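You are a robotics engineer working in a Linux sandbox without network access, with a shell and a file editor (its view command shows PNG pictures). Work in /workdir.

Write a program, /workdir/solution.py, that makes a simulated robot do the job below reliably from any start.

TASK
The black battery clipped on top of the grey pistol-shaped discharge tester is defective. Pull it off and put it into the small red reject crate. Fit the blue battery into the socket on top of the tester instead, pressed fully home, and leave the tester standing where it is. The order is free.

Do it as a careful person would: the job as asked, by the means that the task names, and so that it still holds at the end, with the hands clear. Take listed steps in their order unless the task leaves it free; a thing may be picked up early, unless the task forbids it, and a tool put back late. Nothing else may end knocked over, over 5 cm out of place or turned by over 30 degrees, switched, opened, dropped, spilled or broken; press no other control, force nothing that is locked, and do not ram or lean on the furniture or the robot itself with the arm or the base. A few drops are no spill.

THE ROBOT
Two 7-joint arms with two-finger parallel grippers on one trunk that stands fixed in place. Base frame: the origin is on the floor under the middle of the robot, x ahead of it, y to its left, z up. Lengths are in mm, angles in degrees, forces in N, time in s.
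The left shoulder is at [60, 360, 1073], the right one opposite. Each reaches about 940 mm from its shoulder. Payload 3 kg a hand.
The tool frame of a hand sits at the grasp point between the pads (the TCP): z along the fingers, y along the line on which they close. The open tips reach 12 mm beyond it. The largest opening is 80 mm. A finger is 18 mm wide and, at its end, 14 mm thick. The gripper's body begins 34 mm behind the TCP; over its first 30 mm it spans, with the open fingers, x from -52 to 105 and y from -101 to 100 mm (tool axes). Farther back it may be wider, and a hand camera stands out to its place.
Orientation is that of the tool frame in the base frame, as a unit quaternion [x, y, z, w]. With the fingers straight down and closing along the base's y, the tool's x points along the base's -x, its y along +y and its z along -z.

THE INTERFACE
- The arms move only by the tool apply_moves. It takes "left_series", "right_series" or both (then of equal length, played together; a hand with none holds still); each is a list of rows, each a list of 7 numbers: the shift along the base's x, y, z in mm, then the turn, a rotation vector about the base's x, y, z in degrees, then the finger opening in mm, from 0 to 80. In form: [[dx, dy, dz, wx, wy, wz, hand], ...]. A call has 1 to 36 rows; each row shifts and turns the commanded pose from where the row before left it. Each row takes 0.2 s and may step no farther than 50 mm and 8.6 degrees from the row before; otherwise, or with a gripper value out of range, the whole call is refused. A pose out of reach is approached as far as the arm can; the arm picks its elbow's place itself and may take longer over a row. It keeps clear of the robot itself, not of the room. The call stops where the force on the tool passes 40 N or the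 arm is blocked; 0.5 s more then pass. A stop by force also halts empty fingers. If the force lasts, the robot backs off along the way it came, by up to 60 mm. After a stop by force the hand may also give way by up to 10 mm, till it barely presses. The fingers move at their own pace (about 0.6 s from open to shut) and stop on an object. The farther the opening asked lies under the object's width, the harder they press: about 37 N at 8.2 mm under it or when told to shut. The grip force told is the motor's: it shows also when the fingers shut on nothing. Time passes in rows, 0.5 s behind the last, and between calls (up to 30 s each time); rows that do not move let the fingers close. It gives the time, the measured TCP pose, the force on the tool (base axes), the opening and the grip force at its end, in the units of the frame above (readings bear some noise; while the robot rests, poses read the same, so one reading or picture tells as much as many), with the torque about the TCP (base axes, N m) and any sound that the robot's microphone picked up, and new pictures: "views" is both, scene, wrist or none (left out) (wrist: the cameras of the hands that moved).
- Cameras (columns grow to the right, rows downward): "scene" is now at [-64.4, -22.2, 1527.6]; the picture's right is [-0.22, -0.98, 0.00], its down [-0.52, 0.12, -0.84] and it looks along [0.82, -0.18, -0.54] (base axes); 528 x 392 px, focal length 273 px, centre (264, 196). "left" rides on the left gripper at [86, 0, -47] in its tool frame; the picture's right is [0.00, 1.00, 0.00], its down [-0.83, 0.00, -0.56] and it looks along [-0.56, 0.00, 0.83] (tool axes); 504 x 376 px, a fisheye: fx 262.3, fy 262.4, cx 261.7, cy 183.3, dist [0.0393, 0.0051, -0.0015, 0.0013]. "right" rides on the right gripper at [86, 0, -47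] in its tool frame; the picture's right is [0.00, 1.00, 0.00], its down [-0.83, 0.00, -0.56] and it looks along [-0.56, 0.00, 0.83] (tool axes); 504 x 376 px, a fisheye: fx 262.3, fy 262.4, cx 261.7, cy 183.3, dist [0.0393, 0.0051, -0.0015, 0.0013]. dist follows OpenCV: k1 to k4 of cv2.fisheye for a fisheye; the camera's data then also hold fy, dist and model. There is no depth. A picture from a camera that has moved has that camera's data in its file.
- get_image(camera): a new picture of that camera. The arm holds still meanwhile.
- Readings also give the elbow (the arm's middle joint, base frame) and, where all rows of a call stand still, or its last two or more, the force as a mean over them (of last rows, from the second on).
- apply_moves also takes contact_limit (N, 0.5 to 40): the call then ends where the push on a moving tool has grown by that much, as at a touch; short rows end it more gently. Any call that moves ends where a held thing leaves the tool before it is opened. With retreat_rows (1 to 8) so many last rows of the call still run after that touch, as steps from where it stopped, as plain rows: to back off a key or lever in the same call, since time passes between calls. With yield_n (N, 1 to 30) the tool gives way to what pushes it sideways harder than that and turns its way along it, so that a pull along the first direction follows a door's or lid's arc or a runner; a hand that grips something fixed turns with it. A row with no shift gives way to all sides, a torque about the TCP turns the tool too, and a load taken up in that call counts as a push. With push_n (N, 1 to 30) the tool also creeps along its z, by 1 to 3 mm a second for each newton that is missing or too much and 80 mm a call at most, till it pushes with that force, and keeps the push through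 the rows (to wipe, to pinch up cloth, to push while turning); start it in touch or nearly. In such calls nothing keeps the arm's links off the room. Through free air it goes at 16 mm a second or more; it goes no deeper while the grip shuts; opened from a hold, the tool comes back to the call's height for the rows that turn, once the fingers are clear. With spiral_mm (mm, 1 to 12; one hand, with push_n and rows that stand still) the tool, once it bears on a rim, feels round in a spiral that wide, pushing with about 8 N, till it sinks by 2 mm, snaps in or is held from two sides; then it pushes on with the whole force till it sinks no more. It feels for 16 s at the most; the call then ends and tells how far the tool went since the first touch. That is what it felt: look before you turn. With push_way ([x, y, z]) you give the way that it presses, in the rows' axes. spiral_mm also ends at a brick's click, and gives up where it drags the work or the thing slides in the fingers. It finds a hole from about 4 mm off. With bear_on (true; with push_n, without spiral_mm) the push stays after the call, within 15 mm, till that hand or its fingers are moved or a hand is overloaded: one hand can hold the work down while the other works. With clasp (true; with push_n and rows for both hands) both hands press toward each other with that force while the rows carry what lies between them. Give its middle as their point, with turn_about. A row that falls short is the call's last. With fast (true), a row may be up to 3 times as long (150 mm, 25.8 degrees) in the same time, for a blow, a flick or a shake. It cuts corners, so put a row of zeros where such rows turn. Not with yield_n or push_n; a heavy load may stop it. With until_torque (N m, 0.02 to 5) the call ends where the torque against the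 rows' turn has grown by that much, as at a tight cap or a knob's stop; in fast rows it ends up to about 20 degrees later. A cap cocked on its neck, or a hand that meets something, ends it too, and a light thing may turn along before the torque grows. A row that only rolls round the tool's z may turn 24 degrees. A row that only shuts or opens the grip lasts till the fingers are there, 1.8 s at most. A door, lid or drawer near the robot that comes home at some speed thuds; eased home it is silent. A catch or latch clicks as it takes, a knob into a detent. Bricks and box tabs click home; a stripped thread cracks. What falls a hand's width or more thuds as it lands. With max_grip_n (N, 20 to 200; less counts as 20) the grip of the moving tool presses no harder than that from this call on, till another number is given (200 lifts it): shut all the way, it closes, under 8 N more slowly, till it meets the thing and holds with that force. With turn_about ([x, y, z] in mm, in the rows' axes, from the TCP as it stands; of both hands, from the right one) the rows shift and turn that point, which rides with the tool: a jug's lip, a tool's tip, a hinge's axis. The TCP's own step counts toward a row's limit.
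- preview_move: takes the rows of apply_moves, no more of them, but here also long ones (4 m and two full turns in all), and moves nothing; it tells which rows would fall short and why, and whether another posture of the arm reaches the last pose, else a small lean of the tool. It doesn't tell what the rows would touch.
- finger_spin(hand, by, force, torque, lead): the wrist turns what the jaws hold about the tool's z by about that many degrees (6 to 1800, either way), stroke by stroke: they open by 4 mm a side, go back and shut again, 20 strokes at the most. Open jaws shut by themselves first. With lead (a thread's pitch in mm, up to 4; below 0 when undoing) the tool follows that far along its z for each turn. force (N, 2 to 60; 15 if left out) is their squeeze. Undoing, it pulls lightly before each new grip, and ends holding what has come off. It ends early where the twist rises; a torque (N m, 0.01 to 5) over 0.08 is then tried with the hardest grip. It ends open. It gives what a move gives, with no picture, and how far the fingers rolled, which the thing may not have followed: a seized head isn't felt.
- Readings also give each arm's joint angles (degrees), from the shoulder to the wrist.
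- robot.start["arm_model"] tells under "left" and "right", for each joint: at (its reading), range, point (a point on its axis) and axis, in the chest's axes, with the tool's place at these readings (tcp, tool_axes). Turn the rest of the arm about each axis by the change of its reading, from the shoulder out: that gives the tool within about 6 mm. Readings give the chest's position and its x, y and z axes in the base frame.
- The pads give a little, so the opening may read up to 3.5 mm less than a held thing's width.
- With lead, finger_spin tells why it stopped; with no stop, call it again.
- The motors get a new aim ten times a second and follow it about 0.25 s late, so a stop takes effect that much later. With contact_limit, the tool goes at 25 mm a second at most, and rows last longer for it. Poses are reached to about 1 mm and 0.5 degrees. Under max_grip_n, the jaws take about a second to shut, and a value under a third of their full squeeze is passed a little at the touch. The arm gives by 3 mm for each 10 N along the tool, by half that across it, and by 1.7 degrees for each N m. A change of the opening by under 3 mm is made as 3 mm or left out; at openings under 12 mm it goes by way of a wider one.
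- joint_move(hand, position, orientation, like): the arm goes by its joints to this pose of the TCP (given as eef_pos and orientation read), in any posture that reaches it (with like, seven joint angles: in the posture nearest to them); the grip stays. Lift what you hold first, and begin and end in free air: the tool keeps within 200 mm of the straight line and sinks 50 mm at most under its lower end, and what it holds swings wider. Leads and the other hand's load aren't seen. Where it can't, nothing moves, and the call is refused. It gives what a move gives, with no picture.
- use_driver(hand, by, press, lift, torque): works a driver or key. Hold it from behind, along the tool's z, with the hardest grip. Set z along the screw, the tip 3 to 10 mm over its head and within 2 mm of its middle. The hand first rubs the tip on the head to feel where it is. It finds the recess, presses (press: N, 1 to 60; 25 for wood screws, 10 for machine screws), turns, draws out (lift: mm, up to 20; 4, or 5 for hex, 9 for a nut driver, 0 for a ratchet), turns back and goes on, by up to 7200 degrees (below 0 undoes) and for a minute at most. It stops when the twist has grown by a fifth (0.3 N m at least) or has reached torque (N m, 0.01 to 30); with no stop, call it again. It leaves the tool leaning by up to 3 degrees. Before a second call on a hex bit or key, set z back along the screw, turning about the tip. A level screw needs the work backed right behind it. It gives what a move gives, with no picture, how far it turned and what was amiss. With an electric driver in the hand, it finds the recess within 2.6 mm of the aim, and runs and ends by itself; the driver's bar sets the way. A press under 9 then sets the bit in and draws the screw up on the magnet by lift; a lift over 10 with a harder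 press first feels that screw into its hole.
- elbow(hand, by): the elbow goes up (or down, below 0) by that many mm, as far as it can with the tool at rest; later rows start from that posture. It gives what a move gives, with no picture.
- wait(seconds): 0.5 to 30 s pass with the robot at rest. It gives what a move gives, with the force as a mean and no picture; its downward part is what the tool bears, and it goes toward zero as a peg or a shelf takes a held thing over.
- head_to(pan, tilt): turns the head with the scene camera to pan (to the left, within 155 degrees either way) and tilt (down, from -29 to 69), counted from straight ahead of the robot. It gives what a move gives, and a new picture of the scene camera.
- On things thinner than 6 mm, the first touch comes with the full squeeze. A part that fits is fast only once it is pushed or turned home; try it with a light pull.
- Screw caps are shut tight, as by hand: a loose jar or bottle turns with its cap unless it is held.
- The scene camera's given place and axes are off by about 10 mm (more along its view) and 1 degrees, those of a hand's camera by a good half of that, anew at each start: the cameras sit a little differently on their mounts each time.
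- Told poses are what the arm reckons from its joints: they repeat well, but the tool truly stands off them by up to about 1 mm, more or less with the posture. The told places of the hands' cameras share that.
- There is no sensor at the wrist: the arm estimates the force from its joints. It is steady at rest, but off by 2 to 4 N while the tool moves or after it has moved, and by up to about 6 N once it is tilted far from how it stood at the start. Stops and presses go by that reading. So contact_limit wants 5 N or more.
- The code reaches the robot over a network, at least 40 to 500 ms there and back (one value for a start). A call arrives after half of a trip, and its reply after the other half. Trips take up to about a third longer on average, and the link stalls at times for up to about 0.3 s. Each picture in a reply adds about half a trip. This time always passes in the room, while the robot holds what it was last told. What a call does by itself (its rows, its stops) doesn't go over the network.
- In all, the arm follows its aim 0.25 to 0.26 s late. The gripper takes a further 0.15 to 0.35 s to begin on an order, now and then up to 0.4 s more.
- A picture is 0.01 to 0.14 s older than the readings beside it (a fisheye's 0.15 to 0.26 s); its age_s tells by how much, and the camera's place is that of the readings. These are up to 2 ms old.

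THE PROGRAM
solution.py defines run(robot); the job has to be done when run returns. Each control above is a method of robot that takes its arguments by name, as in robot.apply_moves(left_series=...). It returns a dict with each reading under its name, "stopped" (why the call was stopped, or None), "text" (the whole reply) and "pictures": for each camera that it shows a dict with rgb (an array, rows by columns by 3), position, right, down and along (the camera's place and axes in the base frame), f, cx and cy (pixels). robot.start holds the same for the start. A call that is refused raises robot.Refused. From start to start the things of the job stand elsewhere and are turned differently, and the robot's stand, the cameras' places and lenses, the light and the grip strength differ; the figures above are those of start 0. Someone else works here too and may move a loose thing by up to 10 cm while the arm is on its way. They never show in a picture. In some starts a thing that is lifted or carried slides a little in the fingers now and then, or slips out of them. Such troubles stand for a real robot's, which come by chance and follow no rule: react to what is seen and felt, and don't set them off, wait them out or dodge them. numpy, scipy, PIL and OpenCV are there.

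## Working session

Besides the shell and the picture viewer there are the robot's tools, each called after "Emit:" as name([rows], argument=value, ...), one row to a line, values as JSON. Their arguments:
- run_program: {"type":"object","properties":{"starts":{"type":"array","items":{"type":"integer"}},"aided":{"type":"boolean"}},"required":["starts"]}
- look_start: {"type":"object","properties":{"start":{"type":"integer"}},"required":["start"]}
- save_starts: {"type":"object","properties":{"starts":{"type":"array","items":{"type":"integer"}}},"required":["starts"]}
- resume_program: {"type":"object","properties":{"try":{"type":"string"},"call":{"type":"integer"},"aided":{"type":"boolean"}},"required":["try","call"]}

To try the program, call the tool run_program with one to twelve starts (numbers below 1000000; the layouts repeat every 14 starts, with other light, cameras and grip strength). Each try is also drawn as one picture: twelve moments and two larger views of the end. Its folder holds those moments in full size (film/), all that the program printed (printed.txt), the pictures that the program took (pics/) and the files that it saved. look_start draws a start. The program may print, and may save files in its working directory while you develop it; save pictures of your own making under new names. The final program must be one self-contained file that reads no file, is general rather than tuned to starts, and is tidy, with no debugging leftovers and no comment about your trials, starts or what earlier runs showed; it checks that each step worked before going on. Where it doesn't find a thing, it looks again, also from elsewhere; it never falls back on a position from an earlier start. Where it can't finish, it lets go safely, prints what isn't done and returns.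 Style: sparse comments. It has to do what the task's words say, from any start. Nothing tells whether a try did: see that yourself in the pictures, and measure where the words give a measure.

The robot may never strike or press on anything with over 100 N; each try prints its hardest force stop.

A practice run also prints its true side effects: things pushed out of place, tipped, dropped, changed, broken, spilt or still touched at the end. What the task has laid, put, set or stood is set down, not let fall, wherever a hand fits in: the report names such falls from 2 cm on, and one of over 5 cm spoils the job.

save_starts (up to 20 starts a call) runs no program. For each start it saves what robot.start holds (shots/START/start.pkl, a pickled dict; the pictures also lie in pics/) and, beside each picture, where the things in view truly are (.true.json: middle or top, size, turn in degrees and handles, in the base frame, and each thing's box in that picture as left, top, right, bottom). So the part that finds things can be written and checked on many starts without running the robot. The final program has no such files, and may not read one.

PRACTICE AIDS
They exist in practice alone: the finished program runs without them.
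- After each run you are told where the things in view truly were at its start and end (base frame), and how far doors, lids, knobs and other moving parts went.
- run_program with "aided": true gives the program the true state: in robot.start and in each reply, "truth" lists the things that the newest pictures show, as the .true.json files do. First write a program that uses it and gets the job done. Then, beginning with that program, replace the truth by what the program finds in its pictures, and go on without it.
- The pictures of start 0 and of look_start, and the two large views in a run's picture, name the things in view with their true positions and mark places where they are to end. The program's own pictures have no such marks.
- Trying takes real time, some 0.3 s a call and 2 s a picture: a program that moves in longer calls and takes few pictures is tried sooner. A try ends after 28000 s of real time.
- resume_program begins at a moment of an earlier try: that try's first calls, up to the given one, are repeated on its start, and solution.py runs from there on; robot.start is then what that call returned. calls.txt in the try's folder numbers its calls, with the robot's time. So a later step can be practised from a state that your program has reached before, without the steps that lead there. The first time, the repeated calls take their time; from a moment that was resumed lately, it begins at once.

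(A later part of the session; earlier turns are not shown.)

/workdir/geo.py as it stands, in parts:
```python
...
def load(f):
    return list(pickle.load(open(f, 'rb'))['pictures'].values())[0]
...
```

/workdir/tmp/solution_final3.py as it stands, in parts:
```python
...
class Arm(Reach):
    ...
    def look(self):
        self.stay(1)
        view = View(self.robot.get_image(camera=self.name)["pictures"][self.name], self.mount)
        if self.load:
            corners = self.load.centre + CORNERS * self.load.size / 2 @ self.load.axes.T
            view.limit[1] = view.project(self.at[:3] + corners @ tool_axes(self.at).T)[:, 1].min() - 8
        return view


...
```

```bash
cd /workdir && for s in 600 609 606; do echo == $s; awk '/ pry /{c=16} c&&c--' runs/036_start$s/log.txt | cut -c1-150; done; echo; awk '/^reject/{n++} n>=2{print; k++} k>32{exit}' runs/036_start600/log.txt | cut -c1-170
```

```text
== 600
  pry right black
      #38 t66.3 r n17 [ 814.4 -131.2 1063.9] F [-1.   0.4  0.3] g 60.1 J [-1 41 21] E [-8 34  3] contact_limit=7 stopped in row 16 (right hand): the f
      #39 t68.2 r n1 [ 814.3 -131.2 1064. ] F [-0.5 -0.4  0.2] g 50.0 J [-1 41 21] E [-8 34  3] 
      #40 t69.1 r n2 [ 814.3 -131.2 1063.9] F [-2.4 -0.9  8.4] g 50.0 J [-1 41 21] E [-8 33  4] 
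      #41 t70.1 r n2 [ 814.3 -131.2 1063.9] F [-4.1 -1.5  7.5] g 50.0 J [-1 41 21] E [-8 33  4] 
      #42 t71.1 r n2 [ 814.9 -131.4 1064. ] F [-1.3  1.1  7.5] g 50.0 J [-1 41 21] E [-8 33  4] 
      #43 t72.1 r n2 [ 814.5 -131.3 1065.2] F [-1.4  1.6  7.9] g 50.0 J [-1 42 22] E [-8 33  4]  heard: pop
      #44 t72.8 r n1 [ 814.1 -131.1 1065.1] F [0.7 1.2 1.6] g 50.0 J [-1 41 21] E [-8 33  3] 
      #45 t74.3 r n1 [ 814.  -131.1 1065.1] F [-0.3  0.3  1.1] g 58.0 J [-1 40 21] E [-8 33  3] 
      #46 t75.3 r n2 [ 814.6 -131.4 1074.5] F [-0.9  0.1 -2.2] g 58.0 J [-1 40 21] E [-8 33  4] 
      #47 t77.0 r n1 [ 814.2 -131.1 1074.3] F [-0.3 -0.5 -0.1] g 49.8 J [-1 40 21] E [-7 33  3] 
      #48 t78.1 r n3 [ 814.8 -131.1 1082.2] F [-0.2  0.   1.4] g 49.7 J [-1 40 21] E [-7 32  4] 
reject right
      #49 t79.5 r n4 [ 811.9 -139.5 1106.8] F [ 0.9 -0.1 -1.3] g 49.6 J [-2 38 22] E [-6 31  2] 
 park left
 plan_path ([ 670. -109. 1109.   71.   15.    0.] [613. -24. 899.  71.  25.   0.] [609. 277. 899.  75.  25.   0.]) 1.5s
== 609
  pry left black
      #34 t59.1 l n17 [ 739.5   35.5 1063.3] F [-0.2 -1.1  1.3] g 59.9 J [ 50  37 -34] E [22 52 11] contact_limit=7 stopped in row 14 (left hand): the
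      #35 t60.9 l n1 [ 739.4   35.6 1063.4] F [-3.  -0.2  2.5] g 50.0 J [ 50  37 -34] E [22 53 11] 
      #36 t62.0 l n2 [ 739.4   35.6 1063.4] F [ 1.6 -1.   7.8] g 50.0 J [ 50  37 -34] E [22 53 11] 
      #37 t63.0 l n2 [ 739.5   35.7 1063.4] F [ 2.8 -1.2  6.2] g 50.0 J [ 50  37 -34] E [22 53 11] 
      #38 t64.1 l n2 [ 739.3   35.7 1064.5] F [-1.4 -0.2  7.5] g 50.0 J [ 50  38 -34] E [23 53 11]  heard: pop
      #39 t64.9 l n1 [ 739.3   35.6 1064.6] F [-1.   0.9  0.7] g 50.0 J [ 50  37 -34] E [22 53 10] 
      #40 t66.5 l n1 [ 739.3   35.6 1064.7] F [-0.6  0.9  0. ] g 58.0 J [ 50  37 -34] E [22 53 10] 
      #41 t67.5 l n2 [ 740.4   36.2 1073.2] F [-0.3  0.  -0.1] g 58.0 J [ 50  37 -34] E [22 51 10] 
      #42 t69.1 l n1 [ 740.4   36.  1073.1] F [-0.3 -0.7 -0.3] g 49.7 J [ 50  37 -34] E [22 52 10] 
      #43 t70.3 l n3 [ 740.4   35.4 1080. ] F [-0.7  0.3 -4.6] g 49.7 J [ 49  37 -34] E [22 51 10] 
reject left
      #44 t71.8 l n4 [ 736.8   36.8 1107.9] F [-0.2 -2.1 -2.6] g 49.7 J [ 49  36 -34] E [20 48  9] 
 park right
 plan_path ([ 737.  156. 1108.  -13.   10.    0.] [829. 354. 901. -14.  10.   0.]) 1.4s
      #45 t74.9 l n5 [ 736.7  156.5 1108.1] F [-0.6 -2.2 -2.1] g 49.7 J [ 47  26 -38] E [14 55  8] 
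== 606
  pry left black
      #31 t54.0 l n17 [ 640.8 -276.7 1064.9] F [-1.8  0.4  0.9] g 59.9 J [38 50 19] E [-21 -18   5] contact_limit=7 stopped in row 15 (left hand): the
      #32 t55.7 l n1 [ 640.4 -276.9 1064.9] F [-1.1 -1.1  0.2] g 50.0 J [38 50 19] E [-21 -18   5] 
      #33 t56.7 l n2 [ 640.1 -276.7 1065. ] F [ 0.3 -3.6  5.2] g 50.0 J [38 50 19] E [-22 -17   5] 
      #34 t57.7 l n2 [ 640.2 -276.7 1065. ] F [-4.4  2.3  6.3] g 50.0 J [38 50 19] E [-22 -17   6] 
      #35 t58.7 l n2 [ 639.8 -277.5 1065.3] F [-2.   0.1  6.2] g 50.0 J [38 50 19] E [-21 -18   5] 
      #36 t59.6 l n2 [ 639.5 -278.  1065.4] F [-4.5  4.2  8.1] g 50.0 J [38 50 19] E [-21 -17   4]  heard: pop
      #37 t60.4 l n1 [ 640.2 -277.2 1066.2] F [-2.2  0.5  0.7] g 50.0 J [38 50 19] E [-21 -18   5] 
      #38 t61.6 l n1 [ 640.2 -277.1 1066.2] F [-2.3 -0.2  0.1] g 58.0 J [38 50 19] E [-21 -18   5] 
      #39 t62.6 l n2 [ 639.3 -277.  1074.7] F [-1.5  0.  -0.2] g 58.0 J [38 49 19] E [-21 -17   4] 
      #40 t64.3 l n1 [ 639.7 -276.8 1074.9] F [-2.5  3.2  0. ] g 49.8 J [38 50 19] E [-20 -16   5] 
      #41 t65.5 l n3 [ 640.1 -277.3 1080.8] F [-1.3  0.4 -1.8] g 49.8 J [38 50 19] E [-20 -17   4] 
reject left
      #42 t66.9 l n4 [ 632.3 -271.2 1106.3] F [-1.3 -1.5 -2.4] g 49.8 J [37 46 20] E [-21 -17   5] 
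 park right
 plan_path ([ 633. -100. 1107.  -40.   30.    0.] [547. -67. 913. -48.  14.   0.] [622. 277. 898. -56.  30.   0.]) 1.7s

reject left
      #81 t130.2 l n4 [610.2   4.8 856.7] F [-0.2 -0.5 -1.7] g 49.8 J [22 34 12] E [-16 -24   2] 
 park right
 plan_path ([ 761.  210.  857. -105.    0.    0.] [ 614.  295.  901. -105.    0.    0.]) 1.2s
      #82 t134.3 l n11 [761.3 209.4 856.6] F [ 0.  -0.2 -1.1] g 49.8 J [ 5 44  9] E [ -4 -21   2] 
      #83 t136.5 l n8 [613.1 294.4 900.1] F [ 0.7 -0.8 -1.2] g 49.6 J [-4 16 11] E [ -2 -15   1] 
      #84 t137.3 l n1 [613.4 294.3 899.9] F [ 0.8 -0.3 -1.4] g 49.6 J [-4 16 11] E [ -2 -15   0] 
      #85 image left
 check_crate True Box([612.1 296.  815. ] 75.4) 0.0s
 park right
 plan_path ([ 612.  296.  878. -105.    0.    0.]) 0.5s
      #86 t139.0 l n1 [612.  294.8 876.8] F [ 0.3 -0.4 -1.2] g 49.4 J [-4 18 10] E [ -2 -18   1] 
      #87 t140.2 l n3 [612.2 295.5 858.9] F [ 0.2  0.6 -1.2] g 49.4 J [-4 21 10] E [ -2 -20   1] 
      #88 t145.1 l n24 [612.4 295.1 837.8] F [-0.5  0.6  0.6] g 49.4 J [-2 23  8] E [ -2 -17   1] contact_limit=7 stopped in row 22 (left hand): the force on the tool cha
      #89 t146.4 l n3 [609.9 296.1 859.9] F [ 1.2  1.4 -1.4] g 49.4 J [-2 20  8] E [ -2 -15   0] 
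      #90 t150.6 l n24 [610.3 296.2 842.3] F [-1.   0.4 -0.1] g 49.4 J [-1 22  8] E [ -1 -17   0] contact_limit=7 stopped in row 18 (left hand): the force on the tool cha
      #91 t151.8 l n3 [613.1 295.1 859.9] F [ 0.6  0.  -2.5] g 49.4 J [-2 21  8] E [ -2 -16   1] 
      #92 t152.6 l n1 [614.3 294.8 859.2] F [ 0.  -0.8 -1.7] g 49.4 J [-2 21  8] E [ -2 -16   1] 
      #93 t156.8 l n24 [614.4 295.  841.8] F [ 0.1  0.3 -0.3] g 49.4 J [-2 23  8] E [ -2 -18   1] contact_limit=7 stopped in row 19 (left hand): the force on the tool cha
      #94 t158.0 l n3 [607.1 297.5 859.5] F [ 0.9  0.2 -3.7] g 49.4 J [-2 20  8] E [ -2 -16   1] 
      #95 t162.1 l n24 [607.6 297.1 842. ] F [ 0.3  0.6 -1.3] g 49.4 J [-2 22  8] E [ -2 -17   0] contact_limit=7 stopped in row 18 (left hand): the force on the tool cha
      #96 t163.3 l n3 [616.3 295.7 859.4] F [ 0.6 -0.1 -2.5] g 49.4 J [-2 21  9] E [ -2 -17   0] 
      #97 t164.1 l n1 [616.3 294.4 860. ] F [ 0.4  0.4 -1.5] g 49.4 J [-2 21  9] E [ -2 -17   0] 
      #98 t168.5 l n24 [616.6 294.2 842.2] F [ 0.3 -0.2 -1.2] g 49.4 J [-2 23  9] E [ -2 -18   1] contact_limit=7 stopped in row 19 (left hand): the force on the tool cha
      #99 t169.6 l n3 [604.7 297.4 858.6] F [ 1.2  0.2 -0.9] g 49.4 J [-2 20  9] E [ -2 -16   1] 
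      #100 t170.6 l n1 [606.  297.4 860.1] F [ 0.4 -1.5  0.5] g 49.4 J [-3 20  9] E [ -2 -17   1] 
      #101 t171.4 l n1 [604.7 297.5 860. ] F [ 0.5 -0.1 -0.6] g 49.4 J [-3 20  9] E [ -2 -16   0] 
      #102 t175.8 l n24 [605.  297.9 841.9] F [ 0.6 -0.2 -0.3] g 49.4 J [-2 22  8] E [ -2 -18   0] contact_limit=7 stopped in row 19 (left hand): the force on the tool ch
      #103 t176.9 l n3 [618.2 293.8 860.3] F [-0.4 -0.3 -2.7] g 49.4 J [-2 21  9] E [ -3 -17   1] 
      #104 t177.7 l n1 [618.9 294.4 858.9] F [ 0.5 -0.8 -1.5] g 49.4 J [-2 22  9] E [ -2 -18   1] 
      #105 t181.8 l n24 [619.6 294.4 842.1] F [ 1.7 -0.5  0.3] g 49.4 J [-2 24  9] E [ -2 -19   1] contact_limit=7 stopped in row 18 (left hand): the force on the tool ch
      #106 t182.6 l n1 [618.9 294.2 843.9] F [ 0.5  0.6 -1.8] g 49.4 J [-2 23  9] E [ -2 -19   0] 
      #107 t183.8 l n1 [618.9 294.2 844.2] F [-0.8  0.3  0.3] g 66.4 J [-2 23  9] E [ -3 -19   0] 
```

```bash
cd /workdir && for s in 600 609; do echo == $s; paste <(cut -d' ' -f1,2,4 runs/035_start$s/calls.txt) <(cut -d' ' -f2,4 runs/036_start$s/calls.txt) | sed 's/apply_moves/m/g; s/get_image/IMG/g' | awk '{printf "%s:%.1f%s/%.1f%s  ", $1,$2-a,($3=="m"?"":$3),$4-b,($5=="m"?"":$5); a=$2;b=$4}'; echo; done
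```

```text
== 600
1:2.9/3.6  2:5.4/5.4  3:1.0/1.0  4:0.8/0.8  5:0.0IMG/0.1IMG  6:6.0/5.8  7:1.0/1.0  8:0.7/3.7  9:3.0/0.8  10:0.8/0.1IMG  11:0.0IMG/3.6  12:3.8/3.5  13:4.1/0.8  14:1.5/0.1IMG  15:0.1IMG/3.7  16:2.6/5.4  17:5.3/1.2  18:2.6/1.5elbow  19:1.6elbow/0.8  20:0.8/0.1IMG  21:0.1IMG/2.6  22:2.7/0.8  23:0.7/0.0IMG  24:0.1IMG/3.3  25:2.5/1.3  26:2.0/0.8  27:0.8/0.1IMG  28:0.0IMG/1.3  29:1.5/0.8  30:0.7/0.1IMG  31:0.1IMG/1.4  32:1.3/0.8  33:0.9/0.1IMG  34:0.0IMG/1.4  35:1.5/3.2  36:3.1/0.7  37:0.8/0.8  38:0.8/3.8  39:3.7/1.9  40:1.7/0.9  41:1.0/1.0  42:0.9/1.0  43:1.0/1.0  44:1.2/0.7  45:0.8/1.5  46:1.5/1.0  47:1.0/1.7  48:1.7/1.1  49:1.1/1.4  50:1.4/3.4  51:3.3/2.6  52:2.8/1.2  53:2.2/1.0  54:0.8/2.8  55:0.7/1.5  56:0.1IMG/1.8  57:1.6/0.7  58:1.1/0.2IMG  59:0.8/5.1  60:0.8/4.4  61:5.4/0.8  62:2.5/0.0IMG  63:0.7/5.4  64:1.7/0.8  65:1.9/0.1IMG  66:1.2/3.2  67:0.8/0.8  68:1.8/0.1IMG  69:1.1/1.5  70:1.1/0.8  71:0.7/0.0IMG  72:0.1IMG/1.4  73:4.8/0.8  74:0.7/0.0IMG  75:0.1IMG/1.4  76:1.6/3.1  77:0.8/0.8  78:0.0IMG/0.8  79:2.0/1.6  80:0.7/1.2  81:0.1IMG/1.4  82:1.6/4.1  83:0.7/2.2  84:0.1IMG/0.8  85:1.4/0.2IMG  86:3.2/1.5  87:0.8/1.2  88:0.8/4.9  89:0.7/1.3  90:1.7/4.2  91:1.2/1.2  92:1.4/0.8  93:3.3/4.2  94:1.6/1.2  95:2.8/4.1  96:1.2/1.2  97:1.4/0.8  98:0.7/4.4  99:0.1IMG/1.1  100:1.8/1.0  101:0.8/0.8  102:0.0IMG/4.4  103:1.9/1.1  104:0.8/0.8  105:0.0IMG/4.1  106:1.5/0.8  107:3.2/1.2  108:0.8/0.8  109:1.7/1.7  110:1.1/1.2  111:1.5/1.2  112:4.6/0.7  113:1.5/0.1IMG  114:0.8/4.8  115:0.1IMG/4.3  116:1.6/1.5  117:1.2/0.1IMG  118:0.9/1.6  119:0.8/0.9  120:4.1/0.0IMG  121:1.7/1.5  122:1.8/3.2  123:1.0/0.8  124:1.7/0.7  125:1.2/1.7  126:1.2/1.2  127:0.8/1.4  128:0.1IMG/3.2  129:3.8/1.2  130:0.9/1.5  131:0.0IMG/1.6  132:0.8/0.7  133:0.1IMG/0.1IMG  134:0.1IMG/1.6  223.8:-195.2/-223.1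  223.9:0.0/0.0  225.7:0.0/0.0  226.4:0.0/0.0  226.5:0.0/0.0  228.0:0.0/0.0  231.2:0.0/0.0  231.9:0.0/0.0  233.1:0.0/0.0  234.2:0.0/0.0  235.7:0.0/0.0  237.1:0.0/0.0  239.9:0.0/0.0  241.1:0.0/0.0  244.8:0.0/0.0  245.6:0.0/0.0  249.4:0.0/0.0  250.1:0.0/0.0  250.2:0.0/0.0  252.6:0.0/0.0  253.3:0.0/0.0  253.4:0.0/0.0  255.0:0.0/0.0  255.7:0.0/0.0  255.8:0.0/0.0  257.1:0.0/0.0  260.2:0.0/0.0  261.0:0.0/0.0  261.8:0.0/0.0  263.4:0.0/0.0  264.6:0.0/0.0  266.0:0.0/0.0  270.1:0.0/0.0  273.4:0.0/0.0  274.2:0.0/0.0  274.2:0.0/0.0  275.8:0.0/0.0  276.9:0.0/0.0  277.7:0.0/0.0  278.5:0.0/0.0  282.8:0.0/0.0  284.5:0.0/0.0  286.3:0.0/0.0  287.7:0.0/0.0  289.4:0.0/0.0  291.0:0.0/0.0  293.0:0.0/0.0  293.7:0.0/0.0  293.8:0.0/0.0  297.7:0.0/0.0  298.4:0.0/0.0  299.2:0.0/0.0  299.2:0.0/0.0  300.1:0.0/0.0  300.1:0.0/0.0  300.2:0.0/0.0  
== 609
1:2.3/2.2  2:3.0/3.1  3:0.9/0.9  4:0.1IMG/0.1IMG  5:3.4/3.4  6:0.9/0.8  7:0.1IMG/0.2IMG  8:4.7/4.6  9:3.4/3.4  10:0.9/0.9  11:0.1IMG/0.1IMG  12:4.1/4.2  13:5.5/5.5  14:2.0/2.1  15:0.9/0.9  16:0.8/0.1IMG  17:0.2IMG/2.8  18:2.8/0.9  19:0.9/0.1IMG  20:0.1IMG/2.0  21:2.0/4.9  22:4.9/0.9  23:0.8/0.8  24:0.2IMG/0.1IMG  25:1.7/1.6  26:0.8/0.9  27:0.2IMG/0.2IMG  28:1.5/1.4  29:0.8/0.8  30:0.2IMG/0.2IMG  31:1.5/1.5  32:3.3/3.3  33:0.8/0.8  34:0.9/3.4  35:3.5/1.8  36:1.7/1.1  37:1.1/1.0  38:1.0/1.1  39:1.0/0.8  40:1.4/1.6  41:0.9/1.0  42:1.0/1.6  43:1.1/1.2  44:1.5/1.5  45:1.2/3.1  46:1.4/3.3  47:1.0/0.8  48:1.9/0.2IMG  49:5.2/1.5  50:1.2/1.3  51:0.9/0.8  52:0.1IMG/0.9  53:2.2/5.5  54:4.8/2.0  55:0.9/0.9  56:0.2IMG/1.3  57:1.5/1.6  58:0.8/1.1  59:0.2IMG/0.8  60:1.6/1.9  61:3.2/1.2  62:0.9/1.2  63:0.9/0.8  64:0.8/0.2IMG  65:1.8/5.3  66:1.2/2.6  67:1.8/0.9  68:1.2/0.3IMG  69:1.5/1.8  70:4.2/0.8  71:1.7elbow/0.2IMG  72:5.6/1.6  73:1.1/3.2  74:0.9/0.9  75:0.1IMG/1.7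  76:4.1/1.3  77:3.2/1.5  78:1.2/2.8  79:0.9/1.3  80:0.1IMG/1.6  81:1.5/1.3  82:0.9/0.9  83:0.2IMG/0.1IMG  84:1.6/1.9  85:3.2/0.8  86:0.9/0.2IMG  87:2.0/1.5  88:1.2/0.9  89:1.5/0.1IMG  90:3.3/1.6  91:3.2/3.3  92:0.9/0.8  93:0.1IMG/1.8  94:1.6/1.2  95:1.2/1.5  96:0.9/3.0  97:5.4/1.4  98:2.7/1.3  99:0.8/1.7  100:1.8/4.5  101:1.8/1.3elbow  102:1.3/6.1  103:0.8/0.8  104:1.9/1.5  105:1.2/0.8  106:1.4/0.2IMG  107:0.9/2.8  108:0.1IMG/5.4  109:5.4/3.7  110:2.4/0.8  111:0.9/0.2IMG  112:0.1IMG/5.8  113:1.8/2.8  114:0.9/0.9  115:0.1IMG/0.1IMG  116:1.3/4.1  117:3.3/0.8  118:0.8/0.8  119:0.9/0.2IMG  120:1.7/2.2  121:1.3/0.8  122:1.5/0.2IMG  123:4.1/1.7  124:2.7/0.8  125:0.8/0.2IMG  126:0.2IMG/1.6  127:1.4/3.2  128:1.3/0.9  129:0.8/0.8  130:2.0/1.8  131:1.9/1.2  132:1.9/1.5  133:1.6/4.8  134:1.9/1.6  135:1.2/0.9  136:1.4/0.1IMG  137:0.8/1.7  138:0.2IMG/1.3  139:3.9/0.8  140:1.2elbow/3.2  141:0.8/1.9  142:0.2IMG/1.8  143:0.9/1.3  144:0.2IMG/1.8  145:0.2IMG/1.3  239.4:-230.7/-238.3  240.2:0.0/0.0  240.4:0.0/0.0  244.8:0.0/0.0  245.7:0.0/0.0  245.8:0.0/0.0  246.8:0.0/0.0  246.9:0.0/0.0  247.1:0.0/0.0  
```

```bash
cd /workdir && grep -n "crate\|MOUNT" runs/036_start600/log.txt | cut -c1-160; ls runs/036_start600 runs/036_start600/film | tr '\n' ' '; cat > tmp/v.py <<'E'
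import pickle,sys,numpy as np,cv2
ims=[pickle.load(open(f,'rb'))['pic']['rgb'] for f in sys.argv[1:]]
im=np.hstack([cv2.resize(np.asarray(i,np.uint8),None,fx=1.6,fy=1.6,interpolation=cv2.INTER_CUBIC) for i in ims])
cv2.imwrite('tmp/m.png',im[...,::-1])
E
python3 tmp/v.py runs/036_start600/p085.pkl runs/036_start600/p113.pkl; cat parts/3_vision.py | sed -n 1,177p
```

```text
13:find_crate
23: see_crate True Box([613.9 295.5 815. ] 75.2) 0.5s
61:   MOUNT [3.82, -2.32, -0.01, 0.42, -0.51, -0.16, -0.09]
139:   MOUNT [1.14, 5.87, 11.22, -0.68, -0.06, -0.06, 0.32]
170: check_crate True Box([612.1 296.  815. ] 75.4) 0.0s
207:see_crate True Box([615.1 307.3 815. ] 75.3) 0.5s
runs/036_start600: calls.txt film film.png log.txt p005.pkl p010.pkl p014.pkl p020.pkl p023.pkl p027.pkl p030.pkl p033.pkl p058.pkl p062.pkl p065.pkl p068.pkl p071.pkl p074.pkl p085.pkl p113.pkl p117.pkl p120.pkl p133.pkl p136.pkl p139.pkl p153.pkl p156.pkl p159.pkl p170.pkl p183.pkl p187.pkl p189.pkl p190.pkl pics printed.txt solution.py  runs/036_start600/film: 00_0s.png 01_22s.png 02_46s.png 03_62s.png 04_80s.png 05_100s.png 06_134s.png 07_168s.png 08_199s.png 09_236s.png 10_278s.png 11_300s.png LABEL = np.float32([[SHADES.index(sign) / 9 for sign in row[1:-1]] for row in PRINT.strip().split("\n")])
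LABEL_OFFSET = np.array([0.7, 0.0])
LABEL_MARKS = np.array([[-12, -9, 0], [-12, 9, 0], [12, 9, 0], [12, -9, 0]], float)


def blur(image, sigma):
    return cv2.GaussianBlur(image, (0, 0), sigma)


class View:
    """A picture with its camera, corrected by a mount error (shift, turn, zoom)."""

    def __init__(self, picture, mount=np.zeros(7)):
        told = np.column_stack([picture["right"], picture["down"], picture["along"]])
        self.picture = picture
        self.position = picture["position"] + told @ mount[:3]
        self.axes = told @ Rotation.from_rotvec(mount[3:6], degrees=True).as_matrix()
        self.focal = np.array([picture["f"], picture.get("fy", picture["f"])]) * (1 + mount[6])
        self.middle = np.array([picture["cx"], picture["cy"]])
        self.depth_doubt = 3.0 if mount.any() else 25.0
        self.limit = np.array(picture["rgb"].shape[1::-1]) - 2.0

    def project(self, points):
        d = (points - self.position) @ self.axes
        if self.picture.get("model") == "fisheye":
            radius = np.linalg.norm(d[..., :2], axis=-1) + 1e-9
            angle = np.arctan2(radius, d[..., 2])
            scale = angle * np.polyval([*self.picture["dist"][::-1], 1.0], angle ** 2) / radius
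        else:
            scale = 1 / np.maximum(d[..., 2], 1.0)
        return self.middle + self.focal * d[..., :2] * scale[..., None]

    def shows(self, pixels):
        return np.all((pixels > 1) & (pixels < self.limit), axis=-1)

    def blur_at(self, point):
        """About how many mm of a level surface one pixel smears."""
        d = point - self.position
        far = np.linalg.norm(d)
        return far / self.focal[0] * np.sqrt(far / max(abs(d[2]), 1.0))


class Patch:
    """A view, colour-balanced and laid onto a plane; rows run along the first axis."""

    def __init__(self, view, origin, axes, half, pitch):
        self.origin, self.axes, self.pitch = np.asarray(origin, float), axes, pitch
        shape = np.round(2 * np.asarray(half) / pitch).astype(int)
        self.mid = (shape - 1) / 2
        self.points = self.point(np.moveaxis(np.indices(shape), 0, -1))
        pixels = view.project(self.points).astype(np.float32)
        rgb = view.picture["rgb"]
        balanced = np.float32(100.0 * rgb / (np.median(rgb[::4, ::4], axis=(0, 1)) + 1))
        self.rgb = cv2.remap(balanced, pixels, None, cv2.INTER_CUBIC, borderMode=cv2.BORDER_REPLICATE).clip(0)
        self.seen = view.shows(pixels)

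    def point(self, cells):
        return self.origin + ((np.asarray(cells) - self.mid) * self.pitch) @ self.axes[:, :2].T

    def cell(self, points):
        return (points - self.origin) @ self.axes[:, :2] / self.pitch + self.mid


def ramp(value, low, high):
    return np.clip((value - low) / (high - low), 0, 1)


def blueness(rgb):
    return ramp((rgb[..., 2] - rgb[..., 0]) / (rgb[..., 2] + 60), 0.2, 0.36)


def redness(rgb):
    return ramp((rgb[..., 0] - rgb[..., 1:].max(axis=-1)) / (rgb[..., 0] + 30), 0.2, 0.5)


def yellowness(rgb):
    return ramp((rgb[..., :2].min(axis=-1) - rgb[..., 2]) / (rgb[..., 0] + 30), 0.1, 0.22)


def darkness(rgb):
    return ramp(rgb.max(axis=-1), 75, 45)


def label_candidates(view, middle, radius, blue, count=3, pitch=1.5):
    """Likely places of a battery whose label lies at the height of middle, best first."""
    patch = Patch(view, middle, np.eye(3), (radius, radius), pitch)
    image = blur(patch.rgb[..., 0], 1.0)
    allowed = patch.seen & ((blur(blueness(patch.rgb), 12 / pitch) > 0.35) == blue)
    soft = blur(np.pad(LABEL, ((10, 10), (3, 3))), np.hypot(pitch, 0.8 * view.blur_at(middle)))
    centre = (np.array(soft.shape[::-1]) - 1) / 2
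    side = 2 * int(37 / pitch) + 1
    headings = np.arange(0, 360, 7.5)
    scores = []
    for heading in headings:
        warp = cv2.getRotationMatrix2D(centre, heading, 1 / pitch)
        warp[:, 2] += side // 2 - centre
        model, mask = (cv2.warpAffine(part, warp, (side, side)) for part in (soft, np.ones_like(soft)))
        model -= mask * model.sum() / mask.sum()
        mean, power = (cv2.filter2D(part, -1, mask / mask.sum()) for part in (image, image ** 2))
        spread = np.sqrt(mask.sum() * (np.maximum(power - mean ** 2, 0) + 36))
        scores.append(allowed * cv2.filter2D(image, -1, model / np.linalg.norm(model)) / spread)
    which = np.argmax(scores, axis=0)
    return [Box(patch.point(cell) - UP * BATTERY[2] / 2, headings[which[cell]], BATTERY)
            for _, cell in peaks(np.max(scores, axis=0), 0.38, count, side // 3)]


def peaks(score, least, count, apart):
    score, found = score.copy(), []
    while len(found) < count and score.max() > least:
        cell = np.unravel_index(np.argmax(score), score.shape)
        found.append((score[cell], cell))
        cv2.circle(score, (int(cell[1]), int(cell[0])), apart, 0, -1)
    return found


def match_label(view, origin, axes, slack=6.0):
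    """Correlation and pixels of the label's marks near a guessed place."""
    label = cv2.resize(np.pad(LABEL, ((3, 3), (0, 0))), None, fx=2, fy=2, interpolation=cv2.INTER_CUBIC)
    mid = (np.array(label.shape) - 1) / 2 - 2 * LABEL_OFFSET
    patch = Patch(view, origin, axes, np.array(label.shape) / 4 + slack, 0.5)
    image = np.ascontiguousarray(patch.rgb[..., 0])
    smear = 1.4 * np.sqrt(max(view.blur_at(origin) ** 2 - 0.25, 0.0))
    corner = cv2.minMaxLoc(cv2.matchTemplate(blur(image, 3), blur(label, 3), cv2.TM_CCOEFF_NORMED))[3]
    warp = np.float32([[1, 0, corner[0]], [0, 1, corner[1]], [0, 0, 1]])
    try:
        for sigma in (3.0, 1.2):
            score, warp = cv2.findTransformECC(blur(label, np.hypot(sigma, smear)), blur(image, sigma), warp,
                                               cv2.MOTION_HOMOGRAPHY, (3, 50, 1e-5), None, 1)
    except cv2.error:
        return 0.0, None
    cells = cv2.perspectiveTransform((2 * LABEL_MARKS[None, :, :2] + mid)[..., ::-1].copy(), warp)[0, :, ::-1]
    if not np.abs((cells - cells.mean(axis=0)) / 2 - LABEL_MARKS[:, :2]).max() < 4:
        return 0.0, None
    return score, view.project(patch.point(cells))


def read_label(view, top, blue, radius=150.0):
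    """The upright battery whose label lies near a point, and the pixels of the label's marks."""
    for rise in (0, -14, 14, 28):
        for box in label_candidates(view, top + rise * UP, radius, blue):
            ways = [box, box.moved(0, 0, 180)]
            score, pixels, box = max(((*match_label(view, way.top, way.axes), way) for way in ways), key=first)
            if score > 0.85:
                return place_label(view, box.raised(-rise), pixels), pixels
    return None, None


def label_pixels(view, box):
    return view.project(box.top + LABEL_MARKS @ box.axes.T)


def place_label(view, box, pixels):
    fit = least_squares(lambda move: (label_pixels(view, box.moved(*move)) - pixels).ravel(), np.zeros(3))
    return box.moved(*fit.x)


def label_in_space(view, box, pixels):
    """The battery at the height that its label's size tells, and its lean."""
    def misfit(change):
        axes = Rotation.from_rotvec(change[3:], degrees=True).as_matrix() @ box.axes
        return np.r_[(view.project(box.top + change[:3] + LABEL_MARKS @ axes.T) - pixels).ravel(), change[3:] / 100]

    change = least_squares(misfit, np.zeros(6)).x
    return Box(box.centre + change[:3], box.heading + change[5], BATTERY), np.hypot(*change[3:5])


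def mount_error(box, sightings):
    """A hand camera's mount error from one label seen from several sides; None if the views disagree."""
    doubt = np.array([6.0, 6.0, 10.0, 0.7, 0.7, 0.7, 0.01])

    def misfit(values):
        errors = [label_pixels(View(picture, values[:7]), box.moved(*values[7:])) - pixels
                  for picture, pixels in sightings]
        return np.r_[values[:7] / doubt, np.ravel(errors) / 0.5]

    fit = least_squares(misfit, np.zeros(10))
    return fit.x[:7] if np.abs(fit.fun).max() < 5 else None
```

View /workdir/tmp/m.png

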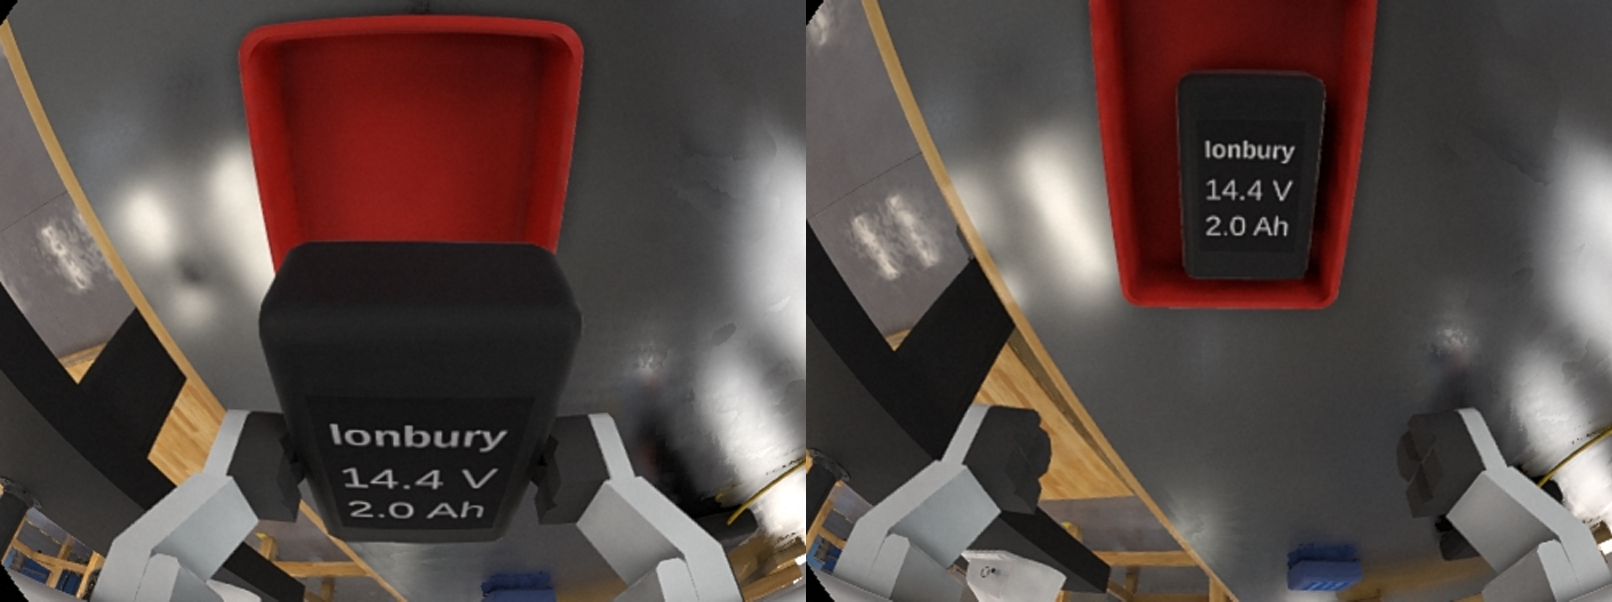

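```bash
cd /workdir && cat parts/4_find.py | sed -n 1,75p; ls runs/*/p*.pkl | wc -l; ls *.py | tr '\n' ' '
```

```text
def silhouette(view, box, radius, count=80):
    """Points and normals of a rounded box's outline, cast onto the plane of its top."""
    corners = CORNERS * (box.size / 2 - radius)
    ball = unit(np.array(list(itertools.product(range(-2, 3), repeat=3)), float))
    rays = box.world((corners[:, None] + radius * ball).reshape(-1, 3)) - view.position
    flat = view.position + rays * (box.top[2] - view.position[2]) / rays[:, 2:]
    ring = flat[cv2.convexHull(np.float32(flat[:, :2]), returnPoints=False)[:, 0]]
    sides = np.roll(ring, -1, axis=0) - ring
    run = np.r_[0, np.cumsum(np.linalg.norm(sides, axis=1))]
    at = (np.arange(count) + 0.5) * run[-1] / count
    side = np.searchsorted(run, at) - 1
    return ring[side] + unit(sides[side]) * (at - run[side])[:, None], np.cross(unit(sides[side]), UP)


class Edges:
    """The edges in a view, laid onto the plane of a box's top."""

    def __init__(self, view, top, reach, feature=None):
        self.view, self.patch = view, Patch(view, top, np.eye(3), (reach, reach), 1.0)
        image = feature(self.patch.rgb) if feature else np.log(self.patch.rgb + 25)
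        gx, gy = (np.atleast_3d(g) * self.patch.seen[..., None] for g in np.gradient(blur(image, 1.0), axis=(0, 1)))
        self.power = np.mean(gx * gx + gy * gy, axis=-1)
        self.grain = np.stack([np.mean(gx * gx - gy * gy, axis=-1), np.mean(2 * gx * gy, axis=-1)], axis=-1)
        self.sure = self.grain / (self.power[..., None] + 0.02 ** 2)

    @staticmethod
    def doubled(normals):
        return np.column_stack([normals[:, 0] ** 2 - normals[:, 1] ** 2, 2 * normals[:, 0] * normals[:, 1]])

    def profiles(self, field, points, normals, steps):
        cells = self.patch.cell(points[:, None] + steps[:, None] * normals[:, None])
        values = cv2.remap(field, np.float32(cells[..., ::-1]), None, cv2.INTER_LINEAR)
        return np.sum(values * self.doubled(normals)[:, None], axis=-1)

    def settle(self, box, radius, doubt=8.0):
        """(share of the outline seen, box) after moving the box onto the edges near it."""
        swell, most = 0.0, 100 * self.view.depth_doubt / np.linalg.norm(box.top - self.view.position)
        for slack in (doubt, 7.0, 4.0, 2.5, 2.5):
            points, normals = silhouette(self.view, box, radius)
            spokes = (points - box.top) * (1 + swell / 100)
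            steps = np.arange(-slack, slack + 0.1, 0.25)
            nearest = np.argmax(self.profiles(self.grain, box.top + spokes, normals, steps), axis=1)
            weight = self.profiles(self.sure, box.top + spokes, normals, steps)[np.arange(len(points)), nearest].clip(0)
            slopes = np.column_stack([normals[:, :2], np.radians(np.cross(spokes, normals)[:, 2]),
                                      np.sum(spokes * normals, axis=1) / 100])
            limits = np.outer((-1, 1), (30, 30, 30, most)) - [0, 0, 0, swell]
            change = least_squares(lambda move: np.r_[weight * (slopes @ move - steps[nearest]), move / 20],
                                   limits.mean(axis=0), bounds=limits, loss="soft_l1", f_scale=0.4).x
            box, swell = box.moved(*change[:3]), swell + change[3]
        return np.mean(weight * (np.abs(slopes @ change - steps[nearest]) < 1.8)) - abs(swell) / 100, box

    def check(self, box, radius, doubt):
        """The box, lined up with its long sides if they are about where they should be; its ends tell too little."""
        share, found = self.settle(box, radius, doubt)
        in_sight = np.mean(self.view.shows(self.view.project(silhouette(self.view, found, radius)[0])))
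        along, aside, _ = found.local(box.centre)
        if abs(along) > 20 or abs(aside) > 1.5 * doubt or share < 0.5 * max(in_sight, 0.3):
            return None
        return Box(found.world([along, 0, 0]), found.heading, box.size)

    def search(self, box, radius, allowed=True):
        """Likely (share, box) for a box of this size with its middle in an allowed cell, best first."""
        turns = np.arange(-90, 90, 5.0)
        scores = []
        for turn in turns:
            points, normals = silhouette(self.view, box.moved(0, 0, turn), radius, 300)
            cells = np.round((points - box.top)[:, :2]).astype(int)
            half = np.abs(cells).max() + 6
            kernel = np.zeros((2 * half + 1, 2 * half + 1, 2), np.float32)
            kernel[cells[:, 0] + half, cells[:, 1] + half] = self.doubled(normals) / len(cells)
            scores.append(blur(sum(cv2.filter2D(self.sure[..., k], -1, kernel[..., k], borderType=cv2.BORDER_CONSTANT)
                                   for k in range(2)), 1.5))
        which = np.argmax(scores, axis=0)
3608
base_x.py dev_tail.py e1.py geo.py last.py lay.py ld.py lint.py mkart.py mktpl.py mont.py sm.py solution.py sub.py t_104.py t_13.py t_13b.py t_arm.py t_ck.py t_ck2.py t_ck3.py t_ck4.py t_ck5.py t_ck6.py t_ck7.py t_cr.py t_ds.py t_ds2.py t_ds3.py t_ev.py t_lab.py t_lean.py t_m.py t_mov2.py t_mv.py t_ov.py t_plan.py t_reach.py t_reach2.py t_risk.py t_s1.py t_s2.py t_sl.py t_tu.py vis0.py x1.py x2.py x3.py x4.py x5.py x6.py x7.py 
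```

```bash
cd /workdir && cat > solution.py <<'E'
def run(robot):
    s = robot.start
    print(s['stopped'], {k: s[k] for k in s if 'eef_pos' in k or 'gap' in k or 'orientation' in k})
E
awk '{printf "%s:%.1f ", $1, $2-a; a=$2}' runs/035_start606/calls.txt | cut -c1-620
```

```text
1:3.1 2:2.3 3:0.8 4:0.1 5:3.1 6:3.2 7:0.8 8:0.0 9:3.0 10:0.8 11:0.1 12:6.7 13:4.6 14:0.8 15:0.1 16:2.1 17:0.7 18:0.8 19:0.1 20:4.9 21:2.6 22:0.8 23:0.1 24:1.6 25:0.7 26:0.1 27:1.6 28:1.2 29:3.2 30:0.8 31:0.8 32:3.4 33:1.7 34:1.0 35:1.0 36:1.0 37:1.0 38:0.9 39:0.8 40:1.2 41:1.1 42:1.8 43:1.2 44:1.5 45:3.4 46:2.6 47:3.2 48:2.0 49:0.8 50:0.1 51:1.6 52:1.1 53:5.4 54:2.0 55:0.8 56:1.4 57:1.8 58:1.0 59:0.8 60:1.7 61:1.2 62:1.7 63:0.8 64:0.1 65:4.8 66:0.8 67:5.3 68:1.0 69:2.4 70:0.9 71:0.1 72:3.3 73:0.8 74:0.1 75:3.3 76:0.8 77:0.1 78:1.7 79:0.7 80:0.1 81:1.6 82:1.2 83:0.8 84:0.1 85:1.5 86:3.2 87:0.8 88:0.8 89:1.9 90:1.2
```

Emit:
resume_program(try="035_start600", call=64)

```text
start 600: the program ran to its end; ended at 105 s after 0 calls; force stops 1, the hardest at 40 N; side effects: reject dish is still touched; picture: runs/037_start600/film.png
truly, at the start (base frame, mm): contact discharge gun middle [799.0, -176.0, 925.0], turned -20.0 degrees; battery pack middle [815.0, -132.0, 1063.0], turned -20.0 degrees; reject dish middle [615.0, 308.0, 815.0], turned 76.0 degrees; battery pack middle [615.0, -186.0, 813.0], turned 61.0 degrees; contact discharge gun trigger middle [812.0, -141.0, 936.0], slid to -0.0 (shut 0.0, open 6.0)
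truly, at the end (base frame, mm): contact discharge gun middle [799.0, -176.0, 925.0], turned -20.0 degrees; battery pack middle [611.0, 296.0, 817.0], turned -14.0 degrees; reject dish middle [614.0, 307.0, 815.0], turned 76.0 degrees; battery pack middle [615.0, -186.0, 813.0], turned 61.0 degrees; discharge gun power switch middle [825.0, -42.0, 981.0], turned to -0.0 degrees (shut 0.0, open 48.0)
truly, parts that move: contact discharge gun trigger slides from 0 (shut) to 6 (open) mm: -0 at the start, -0 to -0 on the way, -0 at the end; discharge gun power switch turns from 0 (shut) to 48 (open) degrees: -0 at the start, -0 to -0 on the way, -0 at the end; discharge gun voltage dial turns from 0 (shut) to 180 (open) degrees: 0 at the start, 0 to 0 on the way, 0 at the end
None {'left_eef_pos': [380.1, 420.8, 1303.5], 'left_orientation': [0.0, 1.0, 0.002, -0.001], 'left_finger_gap': 79.9, 'right_eef_pos': [611.0, 296.9, 828.2], 'right_orientation': [-0.605, 0.766, 0.133, 0.17], 'right_finger_gap': 53.1}
```

Emit:
resume_program(try="035_start609", call=100)

```text
start 609: the program ran to its end; ended at 167 s after 0 calls; force stops 1, the hardest at 40 N; side effects: none; picture: runs/038_start609/film.png
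truly, at the start (base frame, mm): contact discharge gun middle [695.0, 47.0, 925.0], turned -104.0 degrees; battery pack middle [740.0, 36.0, 1063.0], turned -104.0 degrees; reject dish middle [831.0, 351.0, 815.0], turned 166.0 degrees; battery pack middle [579.0, -122.0, 813.0], turned -175.0 degrees
truly, at the end (base frame, mm): contact discharge gun middle [695.0, 47.0, 925.0], turned -104.0 degrees; battery pack middle [835.0, 351.0, 817.0], turned -104.0 degrees; reject dish middle [831.0, 351.0, 815.0], turned 166.0 degrees; battery pack middle [579.0, -122.0, 813.0], turned -175.0 degrees; contact discharge gun trigger middle [732.0, 38.0, 936.0], slid to -0.0 (shut 0.0, open 6.0)
truly, parts that move: contact discharge gun trigger slides from 0 (shut) to 6 (open) mm: -0 at the start, -0 to -0 on the way, -0 at the end
None {'left_eef_pos': [834.7, 349.8, 827.5], 'left_orientation': [0.122, 0.988, -0.011, 0.093], 'left_finger_gap': 51.3, 'right_eef_pos': [379.8, -420.1, 1303.1], 'right_orientation': [0.0, 1.0, -0.001, 0.001], 'right_finger_gap': 79.9}
```

```bash
cd /workdir && cat > solution.py <<'E'
def run(robot):
    s = robot.start
    h = 'left' if s['left_finger_gap'] < 70 else 'right'
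    print(s[h + '_eef_pos'], s[h + '_finger_gap'], s['stopped'])
E

```

```text
(no output)
```

Emit:
resume_program(try="035_start600", call=63)

```text
start 600: the program ran to its end; ended at 103 s after 0 calls; force stops 1, the hardest at 40 N; side effects: gun pack is still touched; picture: runs/039_start600/film.png
truly, at the start (base frame, mm): contact discharge gun middle [799.0, -176.0, 925.0], turned -20.0 degrees; battery pack middle [815.0, -132.0, 1063.0], turned -20.0 degrees; reject dish middle [615.0, 308.0, 815.0], turned 76.0 degrees; battery pack middle [615.0, -186.0, 813.0], turned 61.0 degrees; contact discharge gun trigger middle [812.0, -141.0, 936.0], slid to -0.0 (shut 0.0, open 6.0)
truly, at the end (base frame, mm): contact discharge gun middle [799.0, -176.0, 925.0], turned -20.0 degrees; battery pack middle [612.0, 296.0, 818.0], turned -14.0 degrees; reject dish middle [615.0, 308.0, 815.0], turned 76.0 degrees; battery pack middle [615.0, -186.0, 813.0], turned 61.0 degrees; discharge gun power switch middle [825.0, -42.0, 981.0], turned to -0.0 degrees (shut 0.0, open 48.0)
truly, parts that move: contact discharge gun trigger slides from 0 (shut) to 6 (open) mm: -0 at the start, -0 to -0 on the way, -0 at the end; discharge gun power switch turns from 0 (shut) to 48 (open) degrees: -0 at the start, -0 to -0 on the way, -0 at the end; discharge gun voltage dial turns from 0 (shut) to 180 (open) degrees: 0 at the start, 0 to 0 on the way, 0 at the end
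[611.5, 296.5, 827.1] 49.8 None
```

Emit:
resume_program(try="035_start609", call=99)

```text
start 609: the program ran to its end; ended at 166 s after 0 calls; force stops 1, the hardest at 40 N; side effects: gun pack is still touched; picture: runs/040_start609/film.png
truly, at the start (base frame, mm): contact discharge gun middle [695.0, 47.0, 925.0], turned -104.0 degrees; battery pack middle [740.0, 36.0, 1063.0], turned -104.0 degrees; reject dish middle [831.0, 351.0, 815.0], turned 166.0 degrees; battery pack middle [579.0, -122.0, 813.0], turned -175.0 degrees
truly, at the end (base frame, mm): contact discharge gun middle [695.0, 47.0, 925.0], turned -104.0 degrees; battery pack middle [835.0, 350.0, 817.0], turned -104.0 degrees; reject dish middle [831.0, 351.0, 815.0], turned 166.0 degrees; battery pack middle [579.0, -122.0, 813.0], turned -175.0 degrees; contact discharge gun trigger middle [732.0, 38.0, 936.0], slid to -0.0 (shut 0.0, open 6.0)
truly, parts that move: contact discharge gun trigger slides from 0 (shut) to 6 (open) mm: -0 at the start, -0 to -0 on the way, -0 at the end
[834.6, 349.5, 827.4] 49.7 None
```

Emit:
resume_program(try="035_start600", call=43)

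```text
start 600: the program ran to its end; ended at 72 s after 0 calls; force stops 0; side effects: gun pack is still touched; picture: runs/041_start600/film.png
truly, at the start (base frame, mm): contact discharge gun middle [799.0, -176.0, 925.0], turned -20.0 degrees; battery pack middle [815.0, -132.0, 1063.0], turned -20.0 degrees; reject dish middle [615.0, 308.0, 815.0], turned 76.0 degrees; battery pack middle [615.0, -186.0, 813.0], turned 61.0 degrees; contact discharge gun trigger middle [812.0, -141.0, 936.0], slid to -0.0 (shut 0.0, open 6.0)
truly, at the end (base frame, mm): contact discharge gun middle [800.0, -176.0, 925.0], turned -20.0 degrees; battery pack middle [815.0, -132.0, 1063.0], turned -20.0 degrees; reject dish middle [615.0, 308.0, 815.0], turned 76.0 degrees; battery pack middle [615.0, -186.0, 813.0], turned 61.0 degrees; discharge gun voltage dial middle [858.0, -55.0, 986.0], turned to 0.0 degrees (shut 0.0, open 180.0); discharge gun power switch middle [825.0, -42.0, 981.0], turned to -0.0 degrees (shut 0.0, open 48.0); contact discharge gun trigger middle [812.0, -141.0, 936.0], slid to -0.0 (shut 0.0, open 6.0); vertical coupling plate middle [880.0, -490.0, 1072.0], turned -90.0 degrees
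truly, parts that move: contact discharge gun trigger slides from 0 (shut) to 6 (open) mm: -0 at the start, -0 to -0 on the way, -0 at the end; discharge gun power switch turns from 0 (shut) to 48 (open) degrees: -0 at the start, -0 to -0 on the way, -0 at the end; discharge gun voltage dial turns from 0 (shut) to 180 (open) degrees: 0 at the start, 0 to 0 on the way, 0 at the end
[815.7, -131.4, 1064.2] 50.1 None
```

Emit:
resume_program(try="035_start600", call=44)

```text
start 600: the program ran to its end; ended at 73 s after 0 calls; force stops 1, the hardest at 40 N; side effects: gun pack is still touched; picture: runs/042_start600/film.png
truly, at the start (base frame, mm): contact discharge gun middle [799.0, -176.0, 925.0], turned -20.0 degrees; battery pack middle [815.0, -132.0, 1063.0], turned -20.0 degrees; reject dish middle [615.0, 308.0, 815.0], turned 76.0 degrees; battery pack middle [615.0, -186.0, 813.0], turned 61.0 degrees; contact discharge gun trigger middle [812.0, -141.0, 936.0], slid to -0.0 (shut 0.0, open 6.0)
truly, at the end (base frame, mm): contact discharge gun middle [799.0, -176.0, 925.0], turned -20.0 degrees; battery pack middle [815.0, -132.0, 1065.0], turned -20.0 degrees; reject dish middle [615.0, 308.0, 815.0], turned 76.0 degrees; battery pack middle [615.0, -186.0, 813.0], turned 61.0 degrees; discharge gun voltage dial middle [857.0, -55.0, 986.0], turned to 0.0 degrees (shut 0.0, open 180.0); discharge gun power switch middle [825.0, -42.0, 981.0], turned to -0.0 degrees (shut 0.0, open 48.0); contact discharge gun trigger middle [812.0, -141.0, 936.0], slid to -0.0 (shut 0.0, open 6.0); vertical coupling plate middle [880.0, -490.0, 1072.0], turned -90.0 degrees
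truly, parts that move: contact discharge gun trigger slides from 0 (shut) to 6 (open) mm: -0 at the start, -0 to -0 on the way, -0 at the end; discharge gun voltage dial turns from 0 (shut) to 180 (open) degrees: 0 at the start, 0 to 0 on the way, 0 at the end; discharge gun power switch turns from 0 (shut) to 48 (open) degrees: -0 at the start, -0 to -0 on the way, -0 at the end
[815.7, -131.4, 1065.6] 50.1 stopped in row 2 (right hand): the force on the tool passed its limit at 40 N (the readings are from after the stop); the commanded pose is now the measured one
```

Emit:
resume_program(try="035_start609", call=39)

```text
start 609: the program ran to its end; ended at 65 s after 0 calls; force stops 0; side effects: gun pack is still touched; picture: runs/043_start609/film.png
truly, at the start (base frame, mm): contact discharge gun middle [695.0, 47.0, 925.0], turned -104.0 degrees; battery pack middle [740.0, 36.0, 1063.0], turned -104.0 degrees; reject dish middle [831.0, 351.0, 815.0], turned 166.0 degrees; battery pack middle [579.0, -122.0, 813.0], turned -175.0 degrees
truly, at the end (base frame, mm): contact discharge gun middle [695.0, 47.0, 925.0], turned -104.0 degrees; battery pack middle [740.0, 36.0, 1063.0], turned -104.0 degrees; reject dish middle [831.0, 351.0, 815.0], turned 166.0 degrees; battery pack middle [579.0, -122.0, 813.0], turned -175.0 degrees; contact discharge gun trigger middle [731.0, 38.0, 936.0], slid to -0.0 (shut 0.0, open 6.0)
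truly, parts that move: contact discharge gun trigger slides from 0 (shut) to 6 (open) mm: -0 at the start, -0 to -0 on the way, -0 at the end
[739.7, 35.9, 1063.7] 50.0 None
```

Emit:
resume_program(try="035_start609", call=40)

```text
start 609: the program ran to its end; ended at 66 s after 0 calls; force stops 1, the hardest at 40 N; side effects: gun pack is still touched; picture: runs/044_start609/film.png
truly, at the start (base frame, mm): contact discharge gun middle [695.0, 47.0, 925.0], turned -104.0 degrees; battery pack middle [740.0, 36.0, 1063.0], turned -104.0 degrees; reject dish middle [831.0, 351.0, 815.0], turned 166.0 degrees; battery pack middle [579.0, -122.0, 813.0], turned -175.0 degrees
truly, at the end (base frame, mm): contact discharge gun middle [695.0, 47.0, 925.0], turned -104.0 degrees; battery pack middle [740.0, 36.0, 1065.0], turned -104.0 degrees; reject dish middle [831.0, 351.0, 815.0], turned 166.0 degrees; battery pack middle [579.0, -122.0, 813.0], turned -175.0 degrees; contact discharge gun trigger middle [731.0, 38.0, 936.0], slid to -0.0 (shut 0.0, open 6.0)
truly, parts that move: contact discharge gun trigger slides from 0 (shut) to 6 (open) mm: -0 at the start, -0 to -0 on the way, -0 at the end
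[739.6, 35.9, 1065.2] 50.0 stopped in row 2 (left hand): the force on the tool passed its limit at 40 N (the readings are from after the stop); the commanded pose is now the measured one
```

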